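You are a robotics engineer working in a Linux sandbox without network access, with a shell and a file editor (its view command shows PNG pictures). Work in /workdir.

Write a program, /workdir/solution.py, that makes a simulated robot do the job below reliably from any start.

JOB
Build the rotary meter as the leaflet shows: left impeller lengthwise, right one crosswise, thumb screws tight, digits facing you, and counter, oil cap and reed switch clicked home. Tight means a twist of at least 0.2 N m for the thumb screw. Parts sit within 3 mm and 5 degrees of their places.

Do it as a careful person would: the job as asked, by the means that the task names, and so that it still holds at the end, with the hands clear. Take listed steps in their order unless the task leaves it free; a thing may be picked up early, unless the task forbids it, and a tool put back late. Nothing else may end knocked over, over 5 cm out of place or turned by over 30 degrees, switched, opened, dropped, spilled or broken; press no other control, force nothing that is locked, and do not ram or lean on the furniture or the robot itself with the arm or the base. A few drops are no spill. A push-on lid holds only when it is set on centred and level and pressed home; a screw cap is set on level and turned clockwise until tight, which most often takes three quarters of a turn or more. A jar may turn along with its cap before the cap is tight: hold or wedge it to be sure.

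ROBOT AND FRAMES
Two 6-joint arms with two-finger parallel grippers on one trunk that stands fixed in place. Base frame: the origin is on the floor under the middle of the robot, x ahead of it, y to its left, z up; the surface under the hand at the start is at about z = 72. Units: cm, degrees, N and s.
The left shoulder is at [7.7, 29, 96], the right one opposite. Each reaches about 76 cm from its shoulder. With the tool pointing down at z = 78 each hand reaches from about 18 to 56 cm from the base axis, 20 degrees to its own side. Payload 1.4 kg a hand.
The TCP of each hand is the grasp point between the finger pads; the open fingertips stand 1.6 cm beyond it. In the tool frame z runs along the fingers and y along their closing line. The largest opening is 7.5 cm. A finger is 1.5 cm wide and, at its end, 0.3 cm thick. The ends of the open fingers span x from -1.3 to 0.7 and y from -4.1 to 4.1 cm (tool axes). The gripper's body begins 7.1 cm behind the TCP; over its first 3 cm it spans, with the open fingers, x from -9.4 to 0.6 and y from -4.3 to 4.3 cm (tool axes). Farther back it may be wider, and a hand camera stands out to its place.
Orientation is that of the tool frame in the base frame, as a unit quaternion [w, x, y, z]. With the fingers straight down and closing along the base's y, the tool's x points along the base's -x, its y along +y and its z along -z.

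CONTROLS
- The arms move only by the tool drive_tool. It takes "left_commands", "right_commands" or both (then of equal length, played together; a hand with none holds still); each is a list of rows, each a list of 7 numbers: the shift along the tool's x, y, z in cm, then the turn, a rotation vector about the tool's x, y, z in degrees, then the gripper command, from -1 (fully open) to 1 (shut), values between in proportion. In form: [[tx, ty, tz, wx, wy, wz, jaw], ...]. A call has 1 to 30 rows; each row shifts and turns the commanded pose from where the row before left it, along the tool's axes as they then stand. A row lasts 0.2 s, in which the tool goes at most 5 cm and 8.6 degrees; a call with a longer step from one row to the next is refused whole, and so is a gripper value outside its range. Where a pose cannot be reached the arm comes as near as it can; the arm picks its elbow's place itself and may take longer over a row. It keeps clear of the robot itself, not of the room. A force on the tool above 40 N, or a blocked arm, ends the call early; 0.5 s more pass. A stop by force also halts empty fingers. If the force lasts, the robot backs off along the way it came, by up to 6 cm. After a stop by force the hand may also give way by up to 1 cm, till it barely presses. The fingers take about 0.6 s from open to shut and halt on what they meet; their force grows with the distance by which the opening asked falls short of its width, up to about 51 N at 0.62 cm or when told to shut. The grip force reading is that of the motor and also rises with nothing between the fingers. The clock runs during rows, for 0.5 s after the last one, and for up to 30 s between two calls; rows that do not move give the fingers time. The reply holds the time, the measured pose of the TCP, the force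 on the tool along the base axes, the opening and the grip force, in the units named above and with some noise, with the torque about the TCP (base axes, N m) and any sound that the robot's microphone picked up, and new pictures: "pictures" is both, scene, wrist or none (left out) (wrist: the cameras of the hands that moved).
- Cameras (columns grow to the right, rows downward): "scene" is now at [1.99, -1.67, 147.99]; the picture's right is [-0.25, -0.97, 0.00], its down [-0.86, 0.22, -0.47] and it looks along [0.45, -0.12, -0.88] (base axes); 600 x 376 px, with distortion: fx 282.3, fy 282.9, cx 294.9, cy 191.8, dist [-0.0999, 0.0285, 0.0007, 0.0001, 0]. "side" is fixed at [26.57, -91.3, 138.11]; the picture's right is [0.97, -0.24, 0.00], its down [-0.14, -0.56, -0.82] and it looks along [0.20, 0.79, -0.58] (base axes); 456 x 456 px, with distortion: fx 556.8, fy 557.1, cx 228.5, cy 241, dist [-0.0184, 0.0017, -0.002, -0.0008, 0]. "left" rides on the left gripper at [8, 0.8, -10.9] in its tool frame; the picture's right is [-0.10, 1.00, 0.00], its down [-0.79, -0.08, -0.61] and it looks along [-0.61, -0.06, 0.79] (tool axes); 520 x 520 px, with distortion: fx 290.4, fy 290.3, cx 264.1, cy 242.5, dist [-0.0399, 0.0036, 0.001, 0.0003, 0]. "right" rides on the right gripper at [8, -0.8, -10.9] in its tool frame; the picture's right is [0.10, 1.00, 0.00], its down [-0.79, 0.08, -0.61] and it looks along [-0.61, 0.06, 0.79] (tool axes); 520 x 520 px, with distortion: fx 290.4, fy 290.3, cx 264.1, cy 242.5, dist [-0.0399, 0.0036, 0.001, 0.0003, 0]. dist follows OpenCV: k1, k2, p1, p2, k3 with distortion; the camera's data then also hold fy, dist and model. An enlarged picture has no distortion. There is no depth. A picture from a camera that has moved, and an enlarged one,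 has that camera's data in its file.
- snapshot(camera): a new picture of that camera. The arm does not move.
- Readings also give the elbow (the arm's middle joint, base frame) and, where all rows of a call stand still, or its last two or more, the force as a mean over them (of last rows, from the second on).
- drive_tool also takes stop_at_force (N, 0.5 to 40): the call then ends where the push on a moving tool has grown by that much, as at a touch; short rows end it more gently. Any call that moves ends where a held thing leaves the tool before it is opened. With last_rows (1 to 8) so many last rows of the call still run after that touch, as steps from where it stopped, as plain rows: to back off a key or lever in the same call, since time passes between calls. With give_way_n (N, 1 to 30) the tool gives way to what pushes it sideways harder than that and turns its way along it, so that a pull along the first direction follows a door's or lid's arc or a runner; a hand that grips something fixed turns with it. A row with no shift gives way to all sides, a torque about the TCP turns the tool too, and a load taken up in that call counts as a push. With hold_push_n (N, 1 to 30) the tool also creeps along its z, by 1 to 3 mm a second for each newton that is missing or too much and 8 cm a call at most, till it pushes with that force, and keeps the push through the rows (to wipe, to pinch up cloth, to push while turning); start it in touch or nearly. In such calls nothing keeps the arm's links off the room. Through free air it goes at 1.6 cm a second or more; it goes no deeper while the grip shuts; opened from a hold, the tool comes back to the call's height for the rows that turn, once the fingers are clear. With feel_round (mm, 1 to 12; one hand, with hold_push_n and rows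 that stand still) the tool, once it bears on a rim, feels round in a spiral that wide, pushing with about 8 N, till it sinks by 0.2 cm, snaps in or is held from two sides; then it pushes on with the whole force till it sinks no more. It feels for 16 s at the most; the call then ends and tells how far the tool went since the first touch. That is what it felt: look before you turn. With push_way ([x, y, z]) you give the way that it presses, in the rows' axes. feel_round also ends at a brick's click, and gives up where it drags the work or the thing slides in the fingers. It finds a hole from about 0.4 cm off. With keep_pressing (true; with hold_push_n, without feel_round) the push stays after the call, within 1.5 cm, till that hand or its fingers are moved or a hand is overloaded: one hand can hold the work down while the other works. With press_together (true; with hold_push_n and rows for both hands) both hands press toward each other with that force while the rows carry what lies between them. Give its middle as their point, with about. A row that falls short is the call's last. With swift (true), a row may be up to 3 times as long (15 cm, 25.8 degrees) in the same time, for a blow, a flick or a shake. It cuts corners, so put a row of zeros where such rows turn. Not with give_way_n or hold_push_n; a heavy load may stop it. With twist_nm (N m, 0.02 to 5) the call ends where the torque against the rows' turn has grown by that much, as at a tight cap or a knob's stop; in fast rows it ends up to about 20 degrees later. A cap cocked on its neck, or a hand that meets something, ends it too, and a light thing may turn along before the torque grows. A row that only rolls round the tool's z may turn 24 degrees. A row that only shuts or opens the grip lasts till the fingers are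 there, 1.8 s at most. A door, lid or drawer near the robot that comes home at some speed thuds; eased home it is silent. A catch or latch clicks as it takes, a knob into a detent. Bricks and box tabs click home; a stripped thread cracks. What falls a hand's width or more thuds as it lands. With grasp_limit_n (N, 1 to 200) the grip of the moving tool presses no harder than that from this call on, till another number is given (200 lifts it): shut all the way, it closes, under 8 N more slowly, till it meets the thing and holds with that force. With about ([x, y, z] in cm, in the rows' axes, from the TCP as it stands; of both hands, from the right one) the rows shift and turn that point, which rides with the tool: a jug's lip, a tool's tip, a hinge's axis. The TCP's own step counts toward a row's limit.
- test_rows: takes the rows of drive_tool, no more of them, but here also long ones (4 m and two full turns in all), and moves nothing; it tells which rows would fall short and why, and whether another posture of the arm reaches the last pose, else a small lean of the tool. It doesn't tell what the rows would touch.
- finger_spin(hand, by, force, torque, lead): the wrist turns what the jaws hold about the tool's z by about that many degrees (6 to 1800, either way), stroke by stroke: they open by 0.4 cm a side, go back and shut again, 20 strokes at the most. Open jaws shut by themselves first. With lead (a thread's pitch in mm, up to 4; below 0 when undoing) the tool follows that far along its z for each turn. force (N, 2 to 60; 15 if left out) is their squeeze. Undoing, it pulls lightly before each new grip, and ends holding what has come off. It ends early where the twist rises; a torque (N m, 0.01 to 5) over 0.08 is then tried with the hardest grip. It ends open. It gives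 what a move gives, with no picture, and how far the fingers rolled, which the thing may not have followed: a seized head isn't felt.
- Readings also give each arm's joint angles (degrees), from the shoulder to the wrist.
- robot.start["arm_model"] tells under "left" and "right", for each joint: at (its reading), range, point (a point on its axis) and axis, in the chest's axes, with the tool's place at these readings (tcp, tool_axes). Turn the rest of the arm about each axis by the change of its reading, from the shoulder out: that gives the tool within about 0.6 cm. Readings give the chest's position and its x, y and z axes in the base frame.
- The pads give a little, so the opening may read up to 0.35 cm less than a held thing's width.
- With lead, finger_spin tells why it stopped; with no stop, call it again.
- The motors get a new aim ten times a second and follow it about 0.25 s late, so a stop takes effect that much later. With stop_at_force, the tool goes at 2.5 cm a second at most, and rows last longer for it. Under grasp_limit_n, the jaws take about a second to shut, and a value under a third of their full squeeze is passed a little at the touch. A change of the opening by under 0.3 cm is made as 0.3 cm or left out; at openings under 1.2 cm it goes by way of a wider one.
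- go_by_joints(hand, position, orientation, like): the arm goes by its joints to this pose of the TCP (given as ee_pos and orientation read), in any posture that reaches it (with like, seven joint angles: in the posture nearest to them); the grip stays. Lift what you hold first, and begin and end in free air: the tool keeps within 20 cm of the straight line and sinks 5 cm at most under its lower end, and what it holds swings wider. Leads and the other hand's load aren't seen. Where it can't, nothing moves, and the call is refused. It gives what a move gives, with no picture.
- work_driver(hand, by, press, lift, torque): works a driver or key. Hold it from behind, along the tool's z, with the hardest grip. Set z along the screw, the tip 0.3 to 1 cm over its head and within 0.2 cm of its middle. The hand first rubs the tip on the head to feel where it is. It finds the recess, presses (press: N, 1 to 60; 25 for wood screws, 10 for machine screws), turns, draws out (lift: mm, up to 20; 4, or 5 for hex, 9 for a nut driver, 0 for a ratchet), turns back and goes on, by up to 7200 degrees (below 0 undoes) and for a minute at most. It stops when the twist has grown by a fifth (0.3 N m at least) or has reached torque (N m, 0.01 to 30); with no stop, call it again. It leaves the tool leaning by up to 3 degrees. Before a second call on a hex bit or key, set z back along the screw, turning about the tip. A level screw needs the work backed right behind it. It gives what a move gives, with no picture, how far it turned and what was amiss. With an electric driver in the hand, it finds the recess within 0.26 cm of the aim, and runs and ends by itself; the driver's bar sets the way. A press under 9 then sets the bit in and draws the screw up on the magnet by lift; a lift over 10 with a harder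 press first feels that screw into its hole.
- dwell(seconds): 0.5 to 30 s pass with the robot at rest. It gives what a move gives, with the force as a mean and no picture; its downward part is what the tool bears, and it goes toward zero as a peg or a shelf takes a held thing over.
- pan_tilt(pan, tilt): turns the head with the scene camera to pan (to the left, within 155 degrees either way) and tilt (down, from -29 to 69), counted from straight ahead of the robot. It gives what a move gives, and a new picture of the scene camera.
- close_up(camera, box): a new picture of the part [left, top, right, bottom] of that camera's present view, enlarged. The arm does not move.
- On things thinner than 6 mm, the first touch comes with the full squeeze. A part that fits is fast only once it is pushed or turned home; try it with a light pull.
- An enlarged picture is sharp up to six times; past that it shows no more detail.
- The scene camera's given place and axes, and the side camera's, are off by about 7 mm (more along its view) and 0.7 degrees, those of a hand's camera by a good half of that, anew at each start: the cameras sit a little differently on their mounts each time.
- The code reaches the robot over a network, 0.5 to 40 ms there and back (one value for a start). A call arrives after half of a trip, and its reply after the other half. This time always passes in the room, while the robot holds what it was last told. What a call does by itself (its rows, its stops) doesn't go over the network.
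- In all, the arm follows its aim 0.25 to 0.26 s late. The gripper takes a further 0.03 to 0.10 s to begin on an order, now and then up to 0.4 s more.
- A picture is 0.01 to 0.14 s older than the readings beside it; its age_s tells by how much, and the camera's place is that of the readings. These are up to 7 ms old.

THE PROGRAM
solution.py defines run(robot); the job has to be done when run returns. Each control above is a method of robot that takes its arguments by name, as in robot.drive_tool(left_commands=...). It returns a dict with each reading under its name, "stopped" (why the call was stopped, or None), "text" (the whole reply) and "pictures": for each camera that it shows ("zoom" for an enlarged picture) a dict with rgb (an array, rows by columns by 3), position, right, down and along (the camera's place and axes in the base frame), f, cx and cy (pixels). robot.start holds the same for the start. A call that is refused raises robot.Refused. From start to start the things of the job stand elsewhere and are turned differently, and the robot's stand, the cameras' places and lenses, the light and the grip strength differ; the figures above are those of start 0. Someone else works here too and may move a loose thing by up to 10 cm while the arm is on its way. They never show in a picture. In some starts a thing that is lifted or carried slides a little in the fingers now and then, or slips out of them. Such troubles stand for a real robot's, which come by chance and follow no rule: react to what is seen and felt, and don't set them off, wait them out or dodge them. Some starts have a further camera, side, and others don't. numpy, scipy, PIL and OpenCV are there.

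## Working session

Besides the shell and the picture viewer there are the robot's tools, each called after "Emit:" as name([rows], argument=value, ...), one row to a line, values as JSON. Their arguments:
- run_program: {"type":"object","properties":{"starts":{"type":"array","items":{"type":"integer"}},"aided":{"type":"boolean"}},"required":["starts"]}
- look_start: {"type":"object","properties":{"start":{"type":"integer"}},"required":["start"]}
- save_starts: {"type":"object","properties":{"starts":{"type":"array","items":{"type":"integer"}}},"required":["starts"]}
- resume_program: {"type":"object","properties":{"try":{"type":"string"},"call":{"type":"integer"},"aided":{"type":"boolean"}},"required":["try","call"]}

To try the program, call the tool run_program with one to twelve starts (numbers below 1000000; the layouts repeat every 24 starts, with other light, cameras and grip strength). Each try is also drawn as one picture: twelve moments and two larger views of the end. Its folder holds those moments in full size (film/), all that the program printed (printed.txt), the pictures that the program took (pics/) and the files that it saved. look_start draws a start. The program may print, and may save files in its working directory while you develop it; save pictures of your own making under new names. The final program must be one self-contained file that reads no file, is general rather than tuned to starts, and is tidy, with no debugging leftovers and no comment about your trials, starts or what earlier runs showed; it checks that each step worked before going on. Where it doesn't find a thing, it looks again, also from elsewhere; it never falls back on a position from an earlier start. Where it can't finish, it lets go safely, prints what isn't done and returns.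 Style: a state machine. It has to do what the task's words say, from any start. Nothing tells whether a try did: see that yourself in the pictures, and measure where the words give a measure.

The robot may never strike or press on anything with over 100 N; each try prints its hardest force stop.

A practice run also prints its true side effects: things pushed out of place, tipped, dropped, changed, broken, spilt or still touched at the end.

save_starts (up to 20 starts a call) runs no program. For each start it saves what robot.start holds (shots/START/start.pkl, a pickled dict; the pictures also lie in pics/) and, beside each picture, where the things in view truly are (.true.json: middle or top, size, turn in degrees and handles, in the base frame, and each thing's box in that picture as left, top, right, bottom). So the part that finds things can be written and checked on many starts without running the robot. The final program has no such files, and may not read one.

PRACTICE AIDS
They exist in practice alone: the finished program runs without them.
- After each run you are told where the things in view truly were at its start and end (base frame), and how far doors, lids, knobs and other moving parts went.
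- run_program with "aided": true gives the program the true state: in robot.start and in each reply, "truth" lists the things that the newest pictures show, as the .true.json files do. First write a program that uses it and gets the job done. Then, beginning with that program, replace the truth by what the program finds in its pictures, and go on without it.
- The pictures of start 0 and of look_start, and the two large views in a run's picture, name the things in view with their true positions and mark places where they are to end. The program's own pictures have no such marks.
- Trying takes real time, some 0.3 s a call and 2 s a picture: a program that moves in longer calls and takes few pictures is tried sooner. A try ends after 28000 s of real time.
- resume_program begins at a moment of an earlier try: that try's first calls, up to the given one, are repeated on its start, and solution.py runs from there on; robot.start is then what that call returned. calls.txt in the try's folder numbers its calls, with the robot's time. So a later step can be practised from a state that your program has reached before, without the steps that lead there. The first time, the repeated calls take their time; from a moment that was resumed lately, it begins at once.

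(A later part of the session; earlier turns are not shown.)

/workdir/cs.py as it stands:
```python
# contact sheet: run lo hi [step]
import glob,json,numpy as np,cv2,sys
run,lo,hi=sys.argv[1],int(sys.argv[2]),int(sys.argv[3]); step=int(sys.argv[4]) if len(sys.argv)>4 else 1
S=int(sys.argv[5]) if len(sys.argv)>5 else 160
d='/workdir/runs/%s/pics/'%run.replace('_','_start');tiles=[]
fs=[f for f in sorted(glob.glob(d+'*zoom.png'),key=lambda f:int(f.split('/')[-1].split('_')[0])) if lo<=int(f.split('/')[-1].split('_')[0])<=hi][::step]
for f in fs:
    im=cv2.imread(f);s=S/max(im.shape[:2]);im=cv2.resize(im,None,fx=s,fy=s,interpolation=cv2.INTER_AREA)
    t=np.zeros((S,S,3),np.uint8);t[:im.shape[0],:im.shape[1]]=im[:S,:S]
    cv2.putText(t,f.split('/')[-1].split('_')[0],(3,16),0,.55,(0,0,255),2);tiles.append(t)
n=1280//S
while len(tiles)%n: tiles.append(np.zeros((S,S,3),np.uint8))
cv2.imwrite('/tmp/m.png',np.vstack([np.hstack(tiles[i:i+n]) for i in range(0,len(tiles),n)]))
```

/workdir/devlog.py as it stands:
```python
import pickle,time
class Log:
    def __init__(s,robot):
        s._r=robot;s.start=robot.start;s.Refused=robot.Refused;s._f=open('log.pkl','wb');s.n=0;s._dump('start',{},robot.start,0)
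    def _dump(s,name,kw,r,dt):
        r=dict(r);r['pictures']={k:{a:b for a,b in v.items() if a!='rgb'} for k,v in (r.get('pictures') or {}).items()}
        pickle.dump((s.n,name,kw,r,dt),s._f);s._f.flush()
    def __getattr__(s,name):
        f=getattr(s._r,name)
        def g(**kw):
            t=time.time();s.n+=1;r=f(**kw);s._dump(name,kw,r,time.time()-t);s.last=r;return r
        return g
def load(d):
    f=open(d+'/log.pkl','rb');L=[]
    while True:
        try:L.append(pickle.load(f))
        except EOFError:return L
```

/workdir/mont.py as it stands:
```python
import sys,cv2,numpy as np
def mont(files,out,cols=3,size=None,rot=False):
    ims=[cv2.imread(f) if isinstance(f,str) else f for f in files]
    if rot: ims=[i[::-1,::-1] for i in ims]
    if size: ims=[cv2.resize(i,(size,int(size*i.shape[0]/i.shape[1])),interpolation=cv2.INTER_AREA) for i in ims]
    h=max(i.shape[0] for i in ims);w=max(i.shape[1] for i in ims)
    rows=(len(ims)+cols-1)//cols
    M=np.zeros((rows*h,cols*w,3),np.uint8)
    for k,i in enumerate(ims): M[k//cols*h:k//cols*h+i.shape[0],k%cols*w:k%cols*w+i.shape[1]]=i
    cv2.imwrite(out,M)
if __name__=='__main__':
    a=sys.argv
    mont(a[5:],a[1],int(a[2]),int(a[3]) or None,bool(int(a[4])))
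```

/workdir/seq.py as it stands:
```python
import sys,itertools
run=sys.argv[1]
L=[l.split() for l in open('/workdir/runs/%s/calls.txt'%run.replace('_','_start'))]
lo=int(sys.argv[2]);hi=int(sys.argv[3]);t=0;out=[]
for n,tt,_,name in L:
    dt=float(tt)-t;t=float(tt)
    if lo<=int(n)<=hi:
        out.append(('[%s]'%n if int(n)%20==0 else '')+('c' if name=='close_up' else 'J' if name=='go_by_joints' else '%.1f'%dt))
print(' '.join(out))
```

Emit:
run_program(starts=[144,145,146,147,148,149,150,151,152,153,154,155])

```text
start 144: the program ran to its end; ended at 1471 s after 708 calls; force stops 0; side effects: none; picture: runs/035_start144/film.png
truly, at the start (base frame, cm): impeller middle [55.5, 15.0, 77.6], turned -65.0 degrees; dowel pin middle [41.5, 16.0, 74.2], turned -90.0 degrees; ball bearing middle [64.5, 17.8, 72.6], turned -167.0 degrees; timing gear middle [28.4, -3.6, 72.7], turned 30.0 degrees; impeller middle [55.5, 6.0, 77.6], turned -125.0 degrees; dowel pin middle [41.5, 10.5, 74.2], turned -90.0 degrees; ball bearing middle [28.6, 16.5, 72.6], turned 9.0 degrees; timing gear middle [34.8, 16.7, 72.7], turned -134.0 degrees; head plate middle [52.8, -30.2, 72.7], turned -105.0 degrees; magnet coupling middle [56.5, 0.0, 72.6], turned -107.0 degrees; gear cover middle [38.9, -30.9, 74.4], turned 86.0 degrees; thumb screw middle [48.1, 14.8, 76.6], turned -90.0 degrees; thumb screw middle [48.4, 1.4, 73.5], turned 74.0 degrees; oil cap middle [29.6, -14.9, 72.9], turned 25.0 degrees; counter middle [30.8, -41.9, 73.8], turned -8.0 degrees; reed switch middle [40.5, 1.7, 74.0], turned -144.0 degrees
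truly, at the end (base frame, cm): impeller middle [46.5, -8.9, 77.7], turned -90.0 degrees; dowel pin middle [48.3, -15.1, 78.5], turned -101.0 degrees; ball bearing middle [46.4, -12.1, 79.1], turned 180.0 degrees; timing gear middle [46.5, -8.9, 80.4], turned 82.0 degrees; impeller middle [46.5, -12.1, 77.7], turned 180.0 degrees; dowel pin middle [48.3, -5.9, 78.5], turned -101.0 degrees; ball bearing middle [46.5, -8.9, 79.1], turned -61.0 degrees; timing gear middle [46.4, -12.1, 80.4], turned -117.0 degrees; head plate middle [46.4, -10.5, 78.6], turned -90.0 degrees; magnet coupling middle [46.5, -8.9, 81.7], turned -98.0 degrees; gear cover middle [46.4, -10.5, 81.7], turned -90.0 degrees; thumb screw middle [46.1, -5.2, 81.1], turned -105.0 degrees; thumb screw middle [46.1, -15.8, 81.1], turned 42.0 degrees; oil cap middle [47.7, -13.0, 84.2], turned 8.0 degrees; counter middle [46.4, -8.9, 85.1], turned -90.0 degrees; reed switch middle [47.0, -8.9, 87.7], turned -166.0 degrees
Setback: the thumb screw has to be taken anew

start 145: the program ran to its end; ended at 1757 s after 823 calls; force stops 0; side effects: none; picture: runs/035_start145/film.png
truly, at the start (base frame, cm): impeller middle [70.3, 3.5, 73.1], turned 110.0 degrees; dowel pin middle [46.5, 6.0, 74.2], turned -90.0 degrees; ball bearing middle [35.5, -20.8, 72.6], turned 26.0 degrees; timing gear middle [37.6, -14.4, 72.7], turned 39.0 degrees; impeller middle [63.4, -15.0, 73.1], turned 16.0 degrees; dowel pin middle [46.5, 0.5, 74.2], turned -90.0 degrees; ball bearing middle [34.1, -26.0, 72.6], turned 32.0 degrees; timing gear middle [61.1, -25.7, 72.7], turned -54.0 degrees; head plate middle [49.6, -43.2, 72.7], turned 78.0 degrees; magnet coupling middle [39.7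, 0.8, 72.6], turned 57.0 degrees; gear cover middle [43.5, -25.9, 74.5], turned 99.0 degrees; thumb screw middle [53.1, 4.8, 76.6], turned -90.0 degrees; thumb screw middle [52.6, -9.8, 72.8], turned -70.0 degrees; oil cap middle [32.1, -31.6, 72.9], turned -141.0 degrees; counter middle [39.4, -44.4, 73.8], turned 164.0 degrees; reed switch middle [41.3, -7.6, 74.0], turned 81.0 degrees
truly, at the end (base frame, cm): impeller middle [51.5, -22.1, 77.7], turned -180.0 degrees; dowel pin middle [53.3, -25.2, 78.5], turned -129.0 degrees; ball bearing middle [51.5, -18.9, 79.1], turned -137.0 degrees; timing gear middle [51.5, -18.9, 80.4], turned 81.0 degrees; impeller middle [51.5, -18.9, 77.7], turned 92.0 degrees; dowel pin middle [53.3, -15.9, 78.5], turned -147.0 degrees; ball bearing middle [51.5, -22.1, 79.1], turned -80.0 degrees; timing gear middle [51.5, -22.1, 80.4], turned -9.0 degrees; head plate middle [51.5, -20.6, 78.6], turned -91.0 degrees; magnet coupling middle [51.5, -18.9, 81.7], turned 66.0 degrees; gear cover middle [51.5, -20.5, 81.7], turned -90.0 degrees; thumb screw middle [51.1, -15.2, 81.1], turned -147.0 degrees; thumb screw middle [51.1, -25.8, 81.1], turned 82.0 degrees; oil cap middle [52.8, -23.0, 84.2], turned -133.0 degrees; counter middle [51.5, -18.9, 85.1], turned -90.0 degrees; reed switch middle [52.1, -18.9, 87.7], turned 66.0 degrees
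Setback: the impeller has to be taken anew
Setback: the right ball bearing does not sit right
Setback: the thumb screw has to be taken anew
Setback: the right arm was stopped: stopped in row 7 (right hand): the held thing left the tool; the commanded pose is now the measured one
Setback: the thumb screw lies a little differently

start 146: the program ran to its end; ended at 1536 s after 756 calls; force stops 0; side effects: none; picture: runs/035_start146/film.png
truly, at the start (base frame, cm): impeller middle [71.7, 19.9, 76.7], turned 28.0 degrees; dowel pin middle [41.5, 21.0, 74.2], turned -90.0 degrees; ball bearing middle [28.6, 8.1, 72.6], turned -109.0 degrees; timing gear middle [28.6, -6.3, 72.7], turned -12.0 degrees; impeller middle [56.1, 0.7, 73.1], turned 176.0 degrees; dowel pin middle [41.5, 15.5, 74.2], turned -90.0 degrees; ball bearing middle [46.8, -16.9, 72.6], turned 0.0 degrees; timing gear middle [30.0, -32.0, 72.7], turned 89.0 degrees; head plate middle [55.4, -28.1, 72.7], turned -123.0 degrees; magnet coupling middle [29.8, 13.8, 72.6], turned -100.0 degrees; gear cover middle [56.4, -12.1, 74.4], turned 66.0 degrees; thumb screw middle [49.0, 23.6, 73.9], turned -144.0 degrees; thumb screw middle [48.1, 10.8, 76.6], turned -90.0 degrees; oil cap middle [35.1, -4.5, 72.9], turned -117.0 degrees; counter middle [35.5, -22.3, 73.8], turned -135.0 degrees; reed switch middle [37.8, 6.2, 74.0], turned -3.0 degrees
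truly, at the end (base frame, cm): impeller middle [46.5, -3.9, 77.7], turned 90.0 degrees; dowel pin middle [48.3, -10.1, 78.5], turned -114.0 degrees; ball bearing middle [46.5, -3.9, 79.1], turned -170.0 degrees; timing gear middle [46.5, -7.1, 80.4], turned -133.0 degrees; impeller middle [46.5, -7.1, 77.7], turned 0.0 degrees; dowel pin middle [48.3, -0.9, 78.5], turned -149.0 degrees; ball bearing middle [46.4, -7.1, 79.1], turned 0.0 degrees; timing gear middle [46.5, -3.9, 80.4], turned 168.0 degrees; head plate middle [46.5, -5.4, 78.6], turned -90.0 degrees; magnet coupling middle [46.5, -3.9, 81.7], turned -162.0 degrees; gear cover middle [46.5, -5.5, 81.7], turned -90.0 degrees; thumb screw middle [46.1, -10.8, 81.1], turned 65.0 degrees; thumb screw middle [46.1, -0.2, 81.1], turned -99.0 degrees; oil cap middle [47.7, -8.0, 84.2], turned -121.0 degrees; counter middle [46.5, -3.9, 85.1], turned -91.0 degrees; reed switch middle [47.1, -3.9, 87.7], turned -16.0 degrees
Setback: the impeller lies a little differently
Setback: the impeller has to be taken anew
Setback: the gear cover has to be taken anew

start 147: the program ran to its end; ended at 589 s after 283 calls; force stops 0; side effects: none; picture: runs/035_start147/film.png
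truly, at the start (base frame, cm): impeller middle [65.5, 10.0, 77.6], turned -65.0 degrees; dowel pin middle [51.5, 11.0, 74.2], turned -90.0 degrees; ball bearing middle [41.7, -2.4, 72.6], turned -57.0 degrees; timing gear middle [38.2, 10.6, 72.7], turned 27.0 degrees; impeller middle [63.9, -9.4, 73.1], turned -180.0 degrees; dowel pin middle [51.5, 5.5, 74.2], turned -90.0 degrees; ball bearing middle [37.9, -7.3, 72.6], turned 30.0 degrees; timing gear middle [41.6, -12.7, 72.7], turned -14.0 degrees; head plate middle [64.7, -38.4, 72.7], turned -50.0 degrees; magnet coupling middle [37.7, -27.8, 72.6], turned 167.0 degrees; gear cover middle [47.3, -27.0, 74.5], turned 71.0 degrees; thumb screw middle [58.1, 9.8, 76.6], turned -90.0 degrees; thumb screw middle [58.1, 0.8, 76.6], turned -90.0 degrees; oil cap middle [36.8, -23.4, 72.9], turned -10.0 degrees; counter middle [49.5, -42.1, 73.8], turned -127.0 degrees; reed switch middle [47.0, -6.0, 74.0], turned 90.0 degrees
truly, at the end (base frame, cm): impeller middle [56.5, -13.9, 77.7], turned -90.0 degrees; dowel pin middle [58.3, -10.9, 78.5], turned -173.0 degrees; ball bearing middle [41.7, -2.4, 72.6], turned -57.0 degrees; timing gear middle [38.2, 10.6, 72.7], turned 27.0 degrees; impeller middle [56.5, -17.1, 77.7], turned 0.0 degrees; dowel pin middle [56.9, -12.9, 78.2], turned 67.0 degrees; ball bearing middle [37.9, -7.3, 72.6], turned 30.0 degrees; timing gear middle [41.6, -12.7, 72.7], turned -14.0 degrees; head plate middle [64.7, -38.4, 72.7], turned -50.0 degrees; magnet coupling middle [37.7, -27.8, 72.6], turned 167.0 degrees; gear cover middle [47.3, -27.0, 74.5], turned 71.0 degrees; thumb screw middle [58.1, 9.8, 76.6], turned -90.0 degrees; thumb screw middle [58.1, 0.8, 76.6],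 turned -90.0 degrees; oil cap middle [36.8, -23.4, 72.9], turned -10.0 degrees; counter middle [49.5, -42.1, 73.8], turned -127.0 degrees; reed switch middle [47.0, -6.0, 74.0], turned 90.0 degrees
Setback: the impeller has to be taken anew
Setback: the dowel pin sticks 1.5 cm above its place
Setback: the dowel pin is not where it was let go
Setback: the dowel pin is not where it was seen
Setback: no hand gets at the dowel pin
Setback: no hand gets at the dowel pin
Not done: right dowel pin, head plate, left ball bearing, right ball bearing, left timing gear, right timing gear, magnet coupling, gear cover, left thumb screw, right thumb screw, tight left thumb screw, tight right thumb screw, counter, oil cap, reed switch

start 148: the program ran to its end; ended at 1566 s after 741 calls; force stops 0; side effects: none; picture: runs/035_start148/film.png
truly, at the start (base frame, cm): impeller middle [60.5, 5.0, 77.6], turned -65.0 degrees; dowel pin middle [46.5, 6.0, 74.2], turned -90.0 degrees; ball bearing middle [32.6, -11.8, 72.6], turned 92.0 degrees; timing gear middle [41.2, -23.9, 72.7], turned 60.0 degrees; impeller middle [61.8, -12.2, 76.7], turned 76.0 degrees; dowel pin middle [46.5, 0.5, 74.2], turned -90.0 degrees; ball bearing middle [35.2, -19.8, 72.6], turned -167.0 degrees; timing gear middle [50.9, -32.6, 72.7], turned 127.0 degrees; head plate middle [62.3, -28.1, 72.7], turned -108.0 degrees; magnet coupling middle [40.2, -13.2, 72.6], turned 121.0 degrees; gear cover middle [56.1, -44.6, 74.4], turned -81.0 degrees; thumb screw middle [53.1, 4.8, 76.6], turned -90.0 degrees; thumb screw middle [52.6, -9.3, 72.8], turned 95.0 degrees; oil cap middle [39.0, -35.6, 72.9], turned -68.0 degrees; counter middle [44.8, -39.1, 73.8], turned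 172.0 degrees; reed switch middle [44.3, -13.3, 74.0], turned -175.0 degrees
truly, at the end (base frame, cm): impeller middle [51.5, -22.1, 77.7], turned -1.0 degrees; dowel pin middle [53.3, -25.1, 78.5], turned -101.0 degrees; ball bearing middle [51.5, -18.9, 79.1], turned 12.0 degrees; timing gear middle [51.5, -18.9, 80.4], turned 135.0 degrees; impeller middle [51.5, -18.9, 77.7], turned 90.0 degrees; dowel pin middle [53.3, -15.9, 78.5], turned -94.0 degrees; ball bearing middle [51.5, -22.1, 79.1], turned 122.0 degrees; timing gear middle [51.5, -22.1, 80.4], turned 103.0 degrees; head plate middle [51.5, -20.5, 78.6], turned -91.0 degrees; magnet coupling middle [51.5, -18.9, 81.7], turned 123.0 degrees; gear cover middle [51.5, -20.5, 81.7], turned -91.0 degrees; thumb screw middle [51.1, -15.2, 81.1], turned -173.0 degrees; thumb screw middle [51.1, -25.8, 81.1], turned 66.0 degrees; oil cap middle [52.7, -23.1, 84.2], turned -35.0 degrees; counter middle [51.5, -18.9, 85.1], turned -91.0 degrees; reed switch middle [52.1, -19.0, 87.7], turned -175.0 degrees
Setback: the head plate had to be turned round first
Setback: the ball bearing is not where it was seen
Setback: the thumb screw has to be taken anew

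start 149: the program ran to its end; ended at 1457 s after 728 calls; force stops 0; side effects: none; picture: runs/035_start149/film.png
truly, at the start (base frame, cm): impeller middle [55.5, 20.0, 77.6], turned -65.0 degrees; dowel pin middle [41.5, 21.0, 74.2], turned -90.0 degrees; ball bearing middle [28.5, 6.1, 72.6], turned 143.0 degrees; timing gear middle [26.8, -1.6, 72.7], turned 135.0 degrees; impeller middle [49.8, 5.2, 76.7], turned -62.0 degrees; dowel pin middle [41.5, 15.5, 74.2], turned -90.0 degrees; ball bearing middle [38.9, 2.1, 72.6], turned -33.0 degrees; timing gear middle [33.7, 0.4, 72.7], turned 57.0 degrees; head plate middle [65.6, -33.2, 72.7], turned -178.0 degrees; magnet coupling middle [48.7, -17.8, 72.6], turned 103.0 degrees; gear cover middle [40.9, -27.6, 74.4], turned -129.0 degrees; thumb screw middle [48.1, 19.8, 76.6], turned -90.0 degrees; thumb screw middle [48.1, 10.8, 76.6], turned -90.0 degrees; oil cap middle [35.0, -15.3, 72.9], turned -88.0 degrees; counter middle [28.5, -21.5, 73.8], turned -77.0 degrees; reed switch middle [44.3, 4.1, 74.0], turned 83.0 degrees
truly, at the end (base frame, cm): impeller middle [46.5, -7.1, 77.7], turned 0.0 degrees; dowel pin middle [48.3, -10.1, 78.5], turned -129.0 degrees; ball bearing middle [46.4, -3.9, 79.1], turned -146.0 degrees; timing gear middle [46.5, -7.1, 80.4], turned 3.0 degrees; impeller middle [46.5, -3.9, 77.7], turned -91.0 degrees; dowel pin middle [48.3, -0.9, 78.5], turned -148.0 degrees; ball bearing middle [46.4, -7.1, 79.1], turned -94.0 degrees; timing gear middle [46.4, -3.9, 80.4], turned 16.0 degrees; head plate middle [46.5, -5.5, 78.6], turned -90.0 degrees; magnet coupling middle [46.5, -3.9, 81.7], turned 31.0 degrees; gear cover middle [46.5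, -5.5, 81.7], turned -90.0 degrees; thumb screw middle [46.1, -0.2, 81.1], turned -117.0 degrees; thumb screw middle [46.1, -10.8, 81.1], turned -154.0 degrees; oil cap middle [47.7, -8.0, 84.2], turned -88.0 degrees; counter middle [46.5, -3.9, 85.1], turned -90.0 degrees; reed switch middle [47.1, -3.9, 87.7], turned 156.0 degrees

start 150: the program ran to its end; ended at 1577 s after 743 calls; force stops 0; side effects: none; picture: runs/035_start150/film.png
truly, at the start (base frame, cm): impeller middle [50.5, 15.0, 77.6], turned -65.0 degrees; dowel pin middle [36.5, 16.0, 74.2], turned -90.0 degrees; ball bearing middle [29.3, -9.1, 72.6], turned 19.0 degrees; timing gear middle [53.5, -17.3, 72.7], turned -22.0 degrees; impeller middle [50.5, 6.0, 77.6], turned -125.0 degrees; dowel pin middle [36.5, 10.5, 74.2], turned -90.0 degrees; ball bearing middle [23.0, -11.6, 72.6], turned -69.0 degrees; timing gear middle [30.7, 4.0, 72.7], turned 96.0 degrees; head plate middle [48.5, -32.6, 72.7], turned 95.0 degrees; magnet coupling middle [22.6, 1.4, 72.6], turned -122.0 degrees; gear cover middle [39.3, -30.9, 74.4], turned -90.0 degrees; thumb screw middle [43.1, 14.8, 76.6], turned -90.0 degrees; thumb screw middle [54.8, -3.1, 72.8], turned -54.0 degrees; oil cap middle [24.1, -18.9, 72.9], turned 56.0 degrees; counter middle [24.7, -37.3, 73.8], turned -13.0 degrees; reed switch middle [36.3, -4.9, 74.1], turned -148.0 degrees
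truly, at the end (base frame, cm): impeller middle [41.5, -8.9, 77.7], turned -91.0 degrees; dowel pin middle [43.3, -15.1, 78.5], turned -56.0 degrees; ball bearing middle [41.5, -8.9, 79.1], turned -32.0 degrees; timing gear middle [41.5, -12.1, 80.4], turned -2.0 degrees; impeller middle [41.5, -12.1, 77.7], turned -180.0 degrees; dowel pin middle [43.3, -5.9, 78.5], turned -124.0 degrees; ball bearing middle [41.5, -12.1, 79.1], turned -90.0 degrees; timing gear middle [41.5, -8.9, 80.4], turned 120.0 degrees; head plate middle [41.5, -10.5, 78.6], turned -90.0 degrees; magnet coupling middle [41.5, -8.9, 81.7], turned 130.0 degrees; gear cover middle [41.5, -10.5, 81.7], turned -90.0 degrees; thumb screw middle [41.1, -5.2, 81.1], turned -119.0 degrees; thumb screw middle [41.1, -15.8, 81.1], turned 108.0 degrees; oil cap middle [42.8, -13.0, 84.2], turned 58.0 degrees; counter middle [41.5, -8.9, 85.1], turned -90.0 degrees; reed switch middle [42.1, -8.9, 87.7], turned 155.0 degrees
Setback: the gear cover is not where it was seen
Setback: the thumb screw has to be taken anew
Setback: the right arm was stopped: stopped in row 23 (right hand): the held thing left the tool; the commanded pose is now the measured one

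start 151: the program ran to its end; ended at 902 s after 420 calls; force stops 0; side effects: none; picture: runs/035_start151/film.png
truly, at the start (base frame, cm): impeller middle [55.5, 15.0, 77.6], turned -65.0 degrees; dowel pin middle [41.5, 16.0, 74.2], turned -90.0 degrees; ball bearing middle [35.3, -12.9, 72.6], turned 168.0 degrees; timing gear middle [36.1, -26.2, 72.7], turned 78.0 degrees; impeller middle [54.2, 0.4, 76.7], turned 45.0 degrees; dowel pin middle [41.5, 10.5, 74.2], turned -90.0 degrees; ball bearing middle [27.5, -16.0, 72.6], turned -105.0 degrees; timing gear middle [32.7, 10.7, 72.7], turned 142.0 degrees; head plate middle [53.4, -23.7, 72.8], turned 88.0 degrees; magnet coupling middle [40.3, -11.6, 72.7], turned 2.0 degrees; gear cover middle [44.9, -36.2, 74.4], turned -87.0 degrees; thumb screw middle [48.1, 14.8, 76.6], turned -90.0 degrees; thumb screw middle [48.1, 5.8, 76.6], turned -90.0 degrees; oil cap middle [30.2, -21.4, 72.9], turned 69.0 degrees; counter middle [33.5, -35.9, 73.8], turned -138.0 degrees; reed switch middle [32.6, -5.5, 74.0], turned 91.0 degrees
truly, at the end (base frame, cm): impeller middle [46.5, -8.9, 77.7], turned -91.0 degrees; dowel pin middle [48.3, -15.1, 78.5], turned -98.0 degrees; ball bearing middle [46.5, -8.9, 79.2], turned -171.0 degrees; timing gear middle [46.5, -8.9, 80.4], turned -133.0 degrees; impeller middle [46.5, -12.1, 77.7], turned 0.0 degrees; dowel pin middle [48.3, -5.9, 78.5], turned -110.0 degrees; ball bearing middle [46.5, -12.1, 79.2], turned 125.0 degrees; timing gear middle [32.8, 10.9, 72.7], turned 135.0 degrees; head plate middle [46.5, -10.5, 78.6], turned -90.0 degrees; magnet coupling middle [40.3, -11.6, 72.7], turned 2.0 degrees; gear cover middle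 [44.9, -36.2, 74.4], turned -87.0 degrees; thumb screw middle [47.7, 15.0, 76.5], turned -90.0 degrees; thumb screw middle [48.1, 5.8, 76.6], turned -90.0 degrees; oil cap middle [30.2, -21.4, 72.9], turned 69.0 degrees; counter middle [33.5, -35.9, 73.8], turned -138.0 degrees; reed switch middle [32.6, -5.5, 74.0], turned 91.0 degrees
Setback: the right arm was stopped: stopped in row 8 (right hand): the held thing left the tool; the commanded pose is now the measured one
Setback: the timing gear is not where it was seen
Setback: the timing gear is not where it was seen
Setback: the timing gear is not where it was seen
Setback: the timing gear is not where it was seen
Setback: the timing gear lies a little differently
Setback: the timing gear is no longer where it was
Setback: the timing gear lies a little differently
Setback: the fingers missed the timing gear
Setback: the fingers missed the timing gear
Not done: right timing gear, magnet coupling, gear cover, left thumb screw, right thumb screw, tight left thumb screw, tight right thumb screw, counter, oil cap, reed switch

start 152: the program ran to its end; ended at 1586 s after 731 calls; force stops 0; side effects: none; picture: runs/035_start152/film.png
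truly, at the start (base frame, cm): impeller middle [60.5, 10.0, 77.6], turned -65.0 degrees; dowel pin middle [46.5, 11.0, 74.2], turned -90.0 degrees; ball bearing middle [41.1, -6.0, 72.6], turned -93.0 degrees; timing gear middle [58.4, -28.3, 72.7], turned 142.0 degrees; impeller middle [64.6, -7.8, 76.7], turned -41.0 degrees; dowel pin middle [46.5, 5.5, 74.2], turned -90.0 degrees; ball bearing middle [33.7, 5.0, 72.6], turned 116.0 degrees; timing gear middle [40.7, -10.9, 72.7], turned -161.0 degrees; head plate middle [61.0, -40.8, 72.7], turned -124.0 degrees; magnet coupling middle [36.1, -17.3, 72.6], turned 58.0 degrees; gear cover middle [45.3, -39.3, 74.4], turned 66.0 degrees; thumb screw middle [53.1, 9.8, 76.6], turned -90.0 degrees; thumb screw middle [54.9, -2.9, 73.8], turned 35.0 degrees; oil cap middle [44.5, -27.4, 72.9], turned 174.0 degrees; counter middle [34.7, -32.2, 73.8], turned 162.0 degrees; reed switch middle [49.2, -6.5, 72.8], turned 11.0 degrees
truly, at the end (base frame, cm): impeller middle [51.5, -13.9, 77.7], turned -89.0 degrees; dowel pin middle [53.3, -20.1, 78.5], turned -79.0 degrees; ball bearing middle [51.6, -13.9, 79.1], turned -149.0 degrees; timing gear middle [51.5, -17.1, 80.4], turned -157.0 degrees; impeller middle [51.5, -17.1, 77.7], turned 0.0 degrees; dowel pin middle [53.3, -10.9, 78.5], turned -104.0 degrees; ball bearing middle [51.6, -17.1, 79.1], turned 32.0 degrees; timing gear middle [51.6, -13.9, 80.4], turned 170.0 degrees; head plate middle [51.5, -15.5, 78.6], turned -90.0 degrees; magnet coupling middle [51.6, -13.9, 81.7], turned -44.0 degrees; gear cover middle [51.5, -15.5, 81.7], turned -90.0 degrees; thumb screw middle [51.1, -10.2, 81.1], turned -113.0 degrees; thumb screw middle [51.1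, -20.8, 81.1], turned 155.0 degrees; oil cap middle [52.8, -18.0, 84.2], turned -170.0 degrees; counter middle [51.5, -13.9, 85.1], turned -90.0 degrees; reed switch middle [52.1, -13.9, 87.7], turned 45.0 degrees
Setback: the head plate had to be turned round first
Setback: the ball bearing is not where it was seen
Setback: the thumb screw has to be taken anew

start 153: the program ran to its end; ended at 1431 s after 725 calls; force stops 0; side effects: none; picture: runs/035_start153/film.png
truly, at the start (base frame, cm): impeller middle [28.3, 62.2, 75.0], turned -122.0 degrees; dowel pin middle [25.1, 47.7, 74.2], turned -45.0 degrees; ball bearing middle [34.2, 31.7, 72.6], turned 47.0 degrees; timing gear middle [56.4, 41.6, 72.7], turned 138.0 degrees; impeller middle [42.1, 50.6, 77.6], turned -80.0 degrees; dowel pin middle [29.0, 43.8, 74.2], turned -45.0 degrees; ball bearing middle [25.4, 36.9, 72.6], turned -73.0 degrees; timing gear middle [49.5, 46.8, 72.7], turned 61.0 degrees; head plate middle [66.6, 23.0, 72.7], turned -44.0 degrees; magnet coupling middle [31.2, 18.1, 72.6], turned -135.0 degrees; gear cover middle [47.7, 18.3, 74.5], turned -95.0 degrees; thumb screw middle [30.6, 51.6, 76.6], turned -45.0 degrees; thumb screw middle [37.0, 45.2, 76.6], turned -45.0 degrees; oil cap middle [48.5, 4.6, 72.9], turned -172.0 degrees; counter middle [56.5, 5.5, 73.8], turned -26.0 degrees; reed switch middle [40.5, 33.6, 74.1], turned -177.0 degrees
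truly, at the end (base frame, cm): impeller middle [48.5, 31.4, 77.7], turned 45.0 degrees; dowel pin middle [51.9, 30.6, 78.5], turned 101.0 degrees; ball bearing middle [46.3, 33.7, 79.1], turned -163.0 degrees; timing gear middle [48.5, 31.4, 80.4], turned 135.0 degrees; impeller middle [46.3, 33.7, 77.7], turned -45.0 degrees; dowel pin middle [45.4, 37.1, 78.5], turned -155.0 degrees; ball bearing middle [48.5, 31.4, 79.1], turned -105.0 degrees; timing gear middle [46.3, 33.7, 80.4], turned 77.0 degrees; head plate middle [47.4, 32.6, 78.6], turned -45.0 degrees; magnet coupling middle [46.3, 33.7, 81.7], turned -21.0 degrees; gear cover middle [47.3, 32.6, 81.7], turned -45.0 degrees; thumb screw middle [50.8, 28.5, 81.1], turned 139.0 degrees; thumb screw middle [43.3, 36.0, 81.1], turned -58.0 degrees; oil cap middle [50.0, 31.7, 84.2], turned 162.0 degrees; counter middle [46.2, 33.7, 85.1], turned -45.0 degrees; reed switch middle [46.6, 34.1, 87.7], turned -169.0 degrees
Setback: the impeller has to be taken anew
Setback: the right ball bearing does not sit right
Setback: the timing gear is not where it was seen

start 154: the program ran to its end; ended at 1610 s after 757 calls; force stops 0; side effects: none; picture: runs/035_start154/film.png
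truly, at the start (base frame, cm): impeller middle [64.9, 10.4, 73.1], turned 72.0 degrees; dowel pin middle [41.5, 16.0, 74.2], turned -90.0 degrees; ball bearing middle [31.3, -9.7, 72.6], turned -11.0 degrees; timing gear middle [37.3, -10.3, 72.7], turned 104.0 degrees; impeller middle [56.7, -2.9, 73.1], turned 75.0 degrees; dowel pin middle [41.5, 10.5, 74.2], turned -90.0 degrees; ball bearing middle [27.9, 14.8, 72.6], turned -100.0 degrees; timing gear middle [59.0, -17.6, 72.7], turned -4.0 degrees; head plate middle [49.7, -29.5, 72.7], turned -97.0 degrees; magnet coupling middle [30.3, -1.8, 72.6], turned -141.0 degrees; gear cover middle [37.3, -18.9, 74.5], turned -171.0 degrees; thumb screw middle [48.1, 14.8, 76.6], turned -90.0 degrees; thumb screw middle [48.1, 5.8, 76.6], turned -90.0 degrees; oil cap middle [30.1, -27.3, 72.9], turned -72.0 degrees; counter middle [31.3, -35.5, 73.8], turned 59.0 degrees; reed switch middle [60.6, -1.3, 72.7], turned 103.0 degrees
truly, at the end (base frame, cm): impeller middle [46.5, -12.1, 77.7], turned -179.0 degrees; dowel pin middle [48.3, -15.1, 78.5], turned -101.0 degrees; ball bearing middle [46.5, -8.9, 79.1], turned -72.0 degrees; timing gear middle [46.5, -12.1, 80.4], turned 91.0 degrees; impeller middle [46.5, -8.9, 77.7], turned 89.0 degrees; dowel pin middle [48.3, -5.9, 78.5], turned -101.0 degrees; ball bearing middle [46.5, -12.1, 79.1], turned 150.0 degrees; timing gear middle [46.5, -8.9, 80.4], turned 28.0 degrees; head plate middle [46.5, -10.5, 78.6], turned -90.0 degrees; magnet coupling middle [46.5, -8.9, 81.7], turned 136.0 degrees; gear cover middle [46.5, -10.5, 81.7], turned -90.0 degrees; thumb screw middle [46.1, -5.2, 81.1], turned -118.0 degrees; thumb screw middle [46.1, -15.8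, 81.1], turned -141.0 degrees; oil cap middle [47.8, -13.0, 84.2], turned 84.0 degrees; counter middle [46.5, -8.9, 85.1], turned -90.0 degrees; reed switch middle [47.1, -8.9, 87.7], turned 135.0 degrees
Setback: the impeller has to be taken anew
Setback: the impeller has to be taken anew
Setback: the reed switch has to be taken anew

start 155: the program ran to its end; ended at 1502 s after 768 calls; force stops 0; side effects: none; picture: runs/035_start155/film.png
truly, at the start (base frame, cm): impeller middle [55.5, 5.0, 77.6], turned -65.0 degrees; dowel pin middle [41.5, 6.0, 74.2], turned -90.0 degrees; ball bearing middle [33.0, -5.0, 72.6], turned 155.0 degrees; timing gear middle [54.6, -21.9, 72.7], turned 55.0 degrees; impeller middle [55.3, -8.9, 76.7], turned 10.0 degrees; dowel pin middle [41.5, 0.5, 74.2], turned -90.0 degrees; ball bearing middle [33.4, -13.9, 72.6], turned 55.0 degrees; timing gear middle [31.8, -21.6, 72.7], turned 98.0 degrees; head plate middle [48.1, -47.7, 72.7], turned -52.0 degrees; magnet coupling middle [59.8, -14.0, 72.6], turned -119.0 degrees; gear cover middle [42.1, -34.7, 74.4], turned -10.0 degrees; thumb screw middle [48.1, 4.8, 76.6], turned -90.0 degrees; thumb screw middle [34.7, -15.4, 72.8], turned 69.0 degrees; oil cap middle [29.1, -33.9, 72.9], turned 149.0 degrees; counter middle [32.2, -49.4, 73.8], turned -112.0 degrees; reed switch middle [40.5, -19.5, 74.0], turned -118.0 degrees
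truly, at the end (base frame, cm): impeller middle [46.5, -22.1, 77.7], turned 0.0 degrees; dowel pin middle [48.3, -25.1, 78.5], turned -89.0 degrees; ball bearing middle [46.5, -18.9, 79.1], turned 84.0 degrees; timing gear middle [46.5, -22.1, 80.4], turned 125.0 degrees; impeller middle [46.5, -18.9, 77.7], turned 90.0 degrees; dowel pin middle [48.3, -15.9, 78.5], turned -160.0 degrees; ball bearing middle [46.5, -22.1, 79.1], turned 165.0 degrees; timing gear middle [46.5, -19.0, 80.4], turned 130.0 degrees; head plate middle [46.5, -20.5, 78.6], turned -90.0 degrees; magnet coupling middle [46.5, -18.9, 81.7], turned -133.0 degrees; gear cover middle [46.5, -20.5, 81.7], turned -90.0 degrees; thumb screw middle [46.1, -15.2, 81.1], turned -149.0 degrees; thumb screw middle [46.1, -25.8, 81.1], turned 37.0 degrees; oil cap middle [47.8, -23.0, 84.2], turned 170.0 degrees; counter middle [46.5, -18.9, 85.1], turned -90.0 degrees; reed switch middle [47.1, -18.9, 87.7], turned -58.0 degrees
Setback: the fingers do not get down to the ball bearing
Setback: the ball bearing has to be taken anew
Setback: the gear cover is not where it was seen
Setback: the thumb screw lies a little differently
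Setback: the right arm was stopped: stopped in row 20 (right hand): the held thing left the tool; the commanded pose is now the measured one
```

```bash
cd /workdir; ./py cs.py 035_147 215 340 1 160; cp /tmp/m.png /tmp/m1.png; ./py cs.py 035_151 305 480 1 128; cp /tmp/m.png /tmp/m2.png; python3 seq.py 035_147 170 283; echo; python3 seq.py 035_151 265 420
```

```text
2.0 5.3 1.9 5.3 2.0 5.3 1.9 5.3 2.5 c [180]5.1 c c 2.5 1.5 2.3 1.7 c c 1.4 1.5 1.5 1.5 1.3 c c 1.4 1.3 c c [200]1.4 1.4 1.4 2.1 1.7 5.3 1.6 5.3 1.5 5.3 1.9 1.5 1.6 2.1 c c c 7.7 3.7 6.5 [220]c c 28.6 J 6.5 1.4 c 1.9 1.7 c 2.4 c 1.5 1.3 1.3 c 1.6 1.5 1.6 1.7 [240]2.3 c 5.7 c c 2.1 c c 1.4 1.3 c c 2.0 5.3 2.6 1.7 c c 2.0 2.0 [260]1.5 1.5 2.1 c c J 3.5 c 5.6 c c 15.0 c c c c c c c c [280]c 36.5 c 10.9

6.5 c c 2.1 c c 2.1 2.7 1.2 1.5 1.9 c c J 3.7 [280]c 4.3 c 2.2 c 2.4 1.9 3.0 c 7.8 0.9 c c 1.9 c c 2.0 2.4 1.1 1.5 [300]2.2 c c J 6.5 2.0 c 4.0 c 2.3 1.4 1.3 1.4 1.4 c 2.3 1.4 c 2.3 1.7 [320]1.7 2.3 J 6.5 c c c c c c c c c 36.1 c 21.3 J 6.6 1.5 c [340]8.7 1.2 6.1 c c c c 33.0 J 5.5 c 7.0 6.2 c c 32.4 J 6.6 1.3 c [360]8.6 1.0 6.2 c c 35.7 J 5.5 c 7.4 6.3 c c J 6.6 1.8 c J 2.9 c [380]2.9 c 2.2 c 3.2 c 2.0 2.3 J 2.9 c J 3.0 c 2.7 c 3.2 c 2.2 1.4 [400]1.3 c 2.3 1.8 1.9 2.6 J 2.9 c 3.7 1.8 c 3.3 c 2.2 c 2.2 1.7 1.7 1.9 [420]6.2
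```

View /tmp/m1.png

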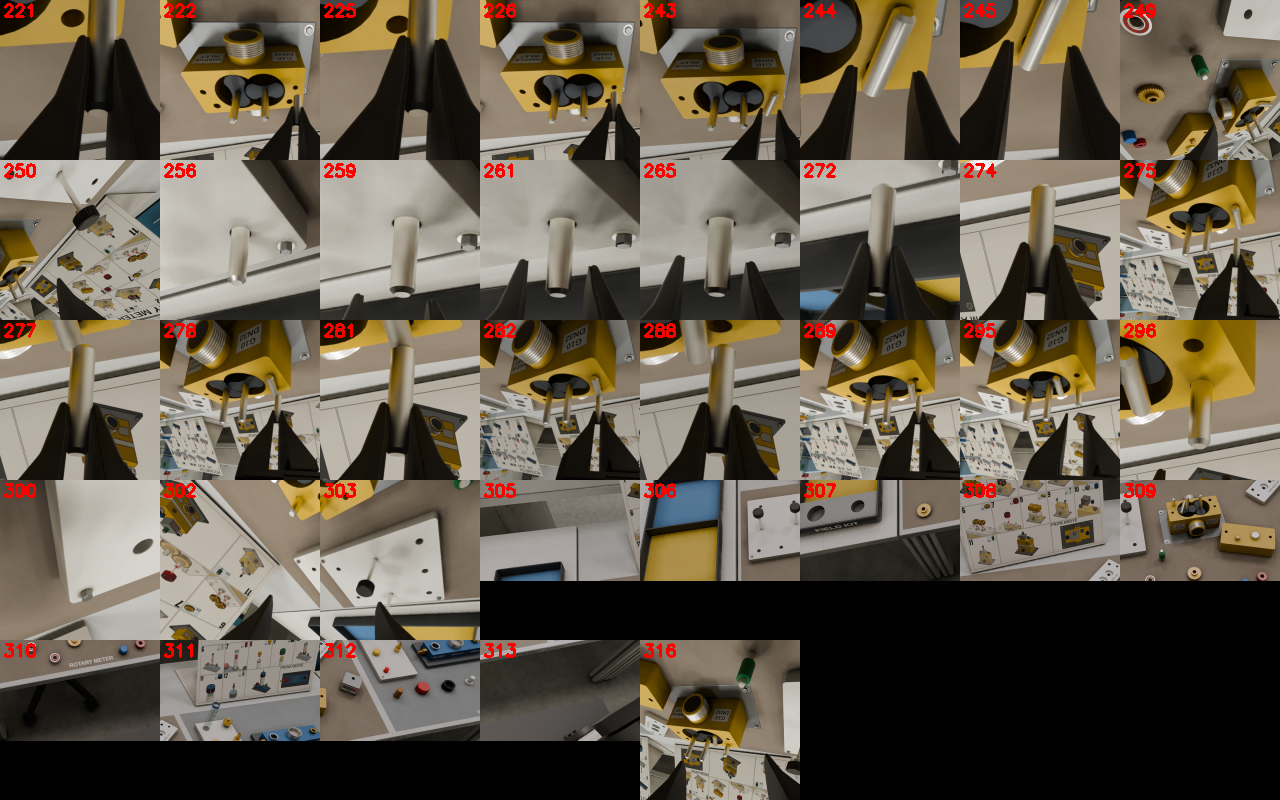

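View /tmp/m2.png

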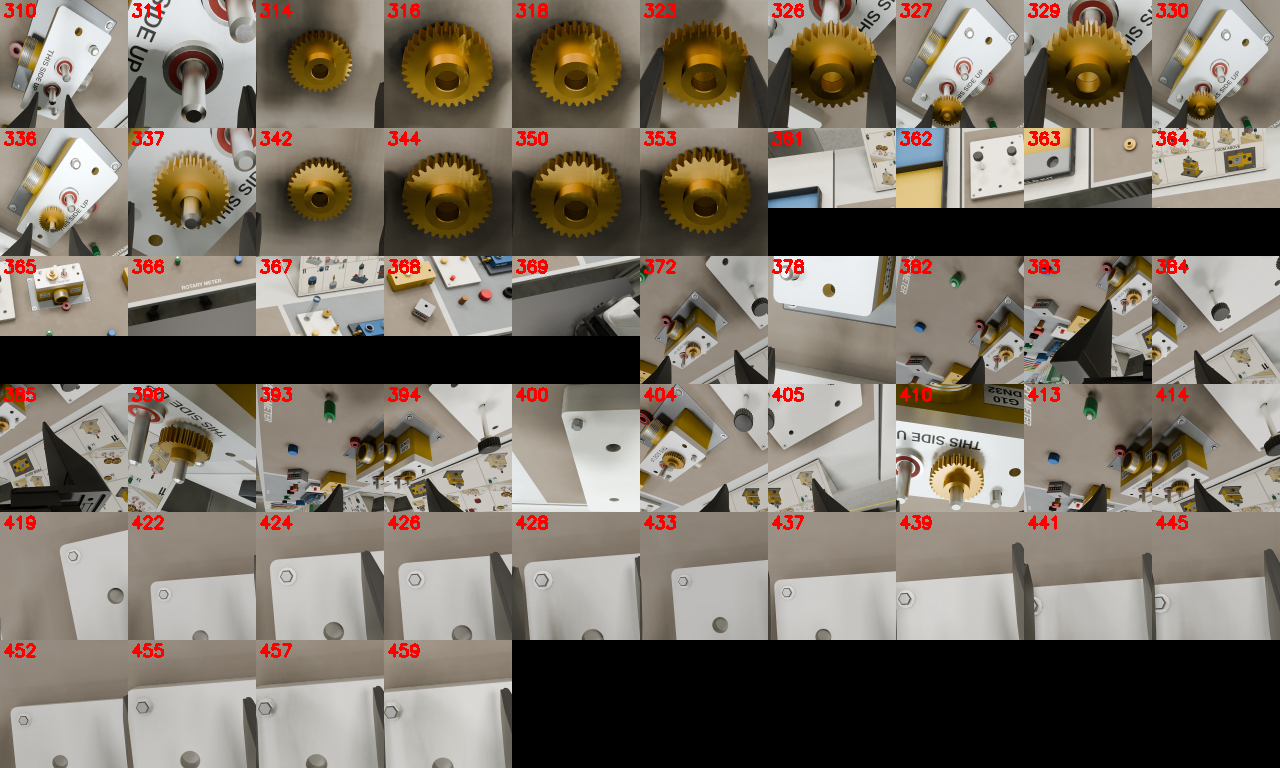

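```bash
cd /workdir; ./py cs.py 035_147 160 245 1 213; python3 seq.py 035_147 135 216; cat dev.py | head -70
```

```text
2.3 c 1.4 1.3 c [140]1.8 1.5 1.7 2.5 c 4.6 c c 2.0 c c c c 1.6 1.3 1.3 1.3 1.3 c c [160]1.4 1.4 1.3 1.3 c c c 1.4 1.3 1.3 2.0 5.3 1.9 5.3 2.0 5.3 1.9 5.3 2.5 c [180]5.1 c c 2.5 1.5 2.3 1.7 c c 1.4 1.5 1.5 1.5 1.3 c c 1.4 1.3 c c [200]1.4 1.4 1.4 2.1 1.7 5.3 1.6 5.3 1.5 5.3 1.9 1.5 1.6 2.1 c c c
import sys;sys.path.insert(0,'/workdir')
from lib import *
import json,glob,pickle,time
from devlog import load
from mont import mont
np.set_printoptions(precision=2,suppress=True,linewidth=200)
def pic(path):
    d=json.load(open(path[:-4]+'.json'));d['rgb']=cv2.imread(path)[...,::-1]
    if 'dist' in d:
        K=np.array([[d['f'],0,d['cx']],[0,d['fy'],d['cy']],[0,0,1]]);K2=K.copy();K2[1,1]=d['f']
        d['rgb']=cv2.undistort(d['rgb'],K,np.array(d['dist']),None,K2)
    p=Picture(d);p.path=path;return p
def zooms(d):
    L=[l for l in load(d) if l[1]=='close_up'];F=sorted(glob.glob(d+'/pics/*zoom.png'),key=lambda f:int(f.split('/')[-1].split('_')[0]))
    return list(zip(L,F))
def draw(p,items,up=1,im=None,screens=False):
    if im is None: im=cv2.resize(p.rgb[...,::-1].astype(np.uint8),None,fx=up,fy=up,interpolation=cv2.INTER_CUBIC)
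    for k,(sh,T) in enumerate(items):
        P,D=sh.visible_edges(inverse(T)[:3,3])
        if screens:
            for s2,T2 in items:
                if T2 is not T and len(P): P=P[~s2.hides(inverse(T2)[:3,3],apply(inverse(T2)@T,P),0.0)]
        for u,v in (p.project(apply(T,P))+.5)*up-.5:
            if abs(u)+abs(v)<1e4: cv2.circle(im,(int(u*16),int(v*16)),14,[(255,0,255),(0,255,0),(0,0,255),(255,255,0)][k%4],-1,cv2.LINE_AA,4)
    return im
def rectify(p,T,z,x0,x1,y0,y1,s=60):
    X,Y=np.meshgrid(np.arange(x0,x1,1/s),np.arange(y1,y0,-1/s))
    g=p.project(apply(T,np.stack([X,Y,X*0+z],-1).reshape(-1,3))).reshape(*X.shape,2).astype(np.float32)
    im=cv2.remap(p.rgb[...,::-1].astype(np.uint8),g,None,cv2.INTER_CUBIC)
    for x in range(int(np.ceil(x0)),int(x1)+1):
        for y in range(int(np.ceil(y0)),int(y1)+1):
            c=(int(round((x-x0)*s)),int(round((y1-y)*s)));cv2.drawMarker(im,c,(0,0,255) if x%5==0 and y%5==0 else (255,120,0),cv2.MARKER_CROSS,11 if x==0 and y==0 else 4)
    return im
def cov(*s): s=np.array(s,float);s[3:]*=DEG;return np.diag(s**2)
def fit_geometry(make,params,free,views,iters=6,spreads=(4,3,2,1.5,1.2,1.2),prior=None,fix_pose=False):
    """views: list of [picture, frame, screens]; numeric shape derivatives via nearest edge points"""
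    from scipy.spatial import cKDTree
    for it in range(iters):
        sh=make(**params);alts=[make(**{**params,k:params[k]+0.01}) for k in free];n=len(free)
        H=np.eye(n)*4;g=np.zeros(n);store=[];sp=spreads[min(it,len(spreads)-1)];res=[]
        for v in views:
            p,T=v[:2];eye=inverse(T)[:3,3];P,D=sh.visible_edges(eye);ok=p.holds(p.project(apply(T,P)))
            for s2,T2 in v[2]: ok&=~s2.hides(inverse(T2)[:3,3],apply(inverse(T2)@T,P),0.1)
            P,D=P[ok],D[ok];px_,nr=p.outline(T,P,D);m,c=p.nearest_edges(px_,nr,sp*1.3);J=p.sensitivity(T,P,nr);G=np.zeros((len(P),n))
            for k,a in enumerate(alts):
                if len(a.edges)==len(sh.edges): A=a.edges[cKDTree(sh.edges[:,0]).query(P)[1],0]
                else:
                    A,DA=a.facing_edges(eye);i=cKDTree(np.c_[A,DA*.3]).query(np.c_[P,D*.3])[1];t=unit(D+DA[i]);A=A[i]-t*((A[i]-P)*t).sum(1)[:,None]
                G[:,k]=(np.clip((A-P)/0.01,-2,2)*J[:,:3]).sum(1)
            w=c/(1+(m/sp)**2)**2;Hp=J.T@(w[:,None]*J)+np.eye(6)*1e-1;gp=J.T@(w*m)
            if len(v)>3: Hp=Hp+v[4];gp=gp-v[4]@step_of(inverse(v[3])@T)
            if fix_pose: Hp=Hp+1e12*np.eye(6)
            X=G.T@(w[:,None]*J);Hi=np.linalg.inv(Hp)
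            H+=G.T@(w[:,None]*G)-X@Hi@X.T;g+=G.T@(w*m)-X@Hi@gp;store.append((Hi,gp,X));res.append((c*np.exp(-.5*m**2)).mean())
        d=np.linalg.solve(H,g)
        for k,x in zip(free,d):params[k]+=x
        for v,(Hi,gp,X) in zip(views,store): v[1]=v[1]@nudge(Hi@(gp-X.T@d))
    sd=np.sqrt(np.diag(np.linalg.inv(H)))
    print('match %.2f'%np.mean(res),', '.join('%s=%.3f'%(k,params[k])+('?' if s>0.02 else '') for k,s in zip(free,sd)))
    return params
def raw(path):
    d=json.load(open(path[:-4]+'.json'));d['rgb']=cv2.imread(path)[...,::-1];return d
def survey(s):
    d=sorted(glob.glob(f'runs/009_start{s}')+glob.glob(f'runs/XXX_start{s}'))[0]
    Z=zooms(d);p=Picture(stitched([raw(f) for l,f in Z[1:7]]));tr={}
    for l in load(d):
        for t in l[3].get('truth',[]): tr.setdefault((t['name'],round(t['centre'][0]),round(t['centre'][1])),t)
    p.truth=list(tr.values());p.B=body_from_truth(p.truth);p.Z=Z;p.dir=d
    return p
def moves(d,h):
```

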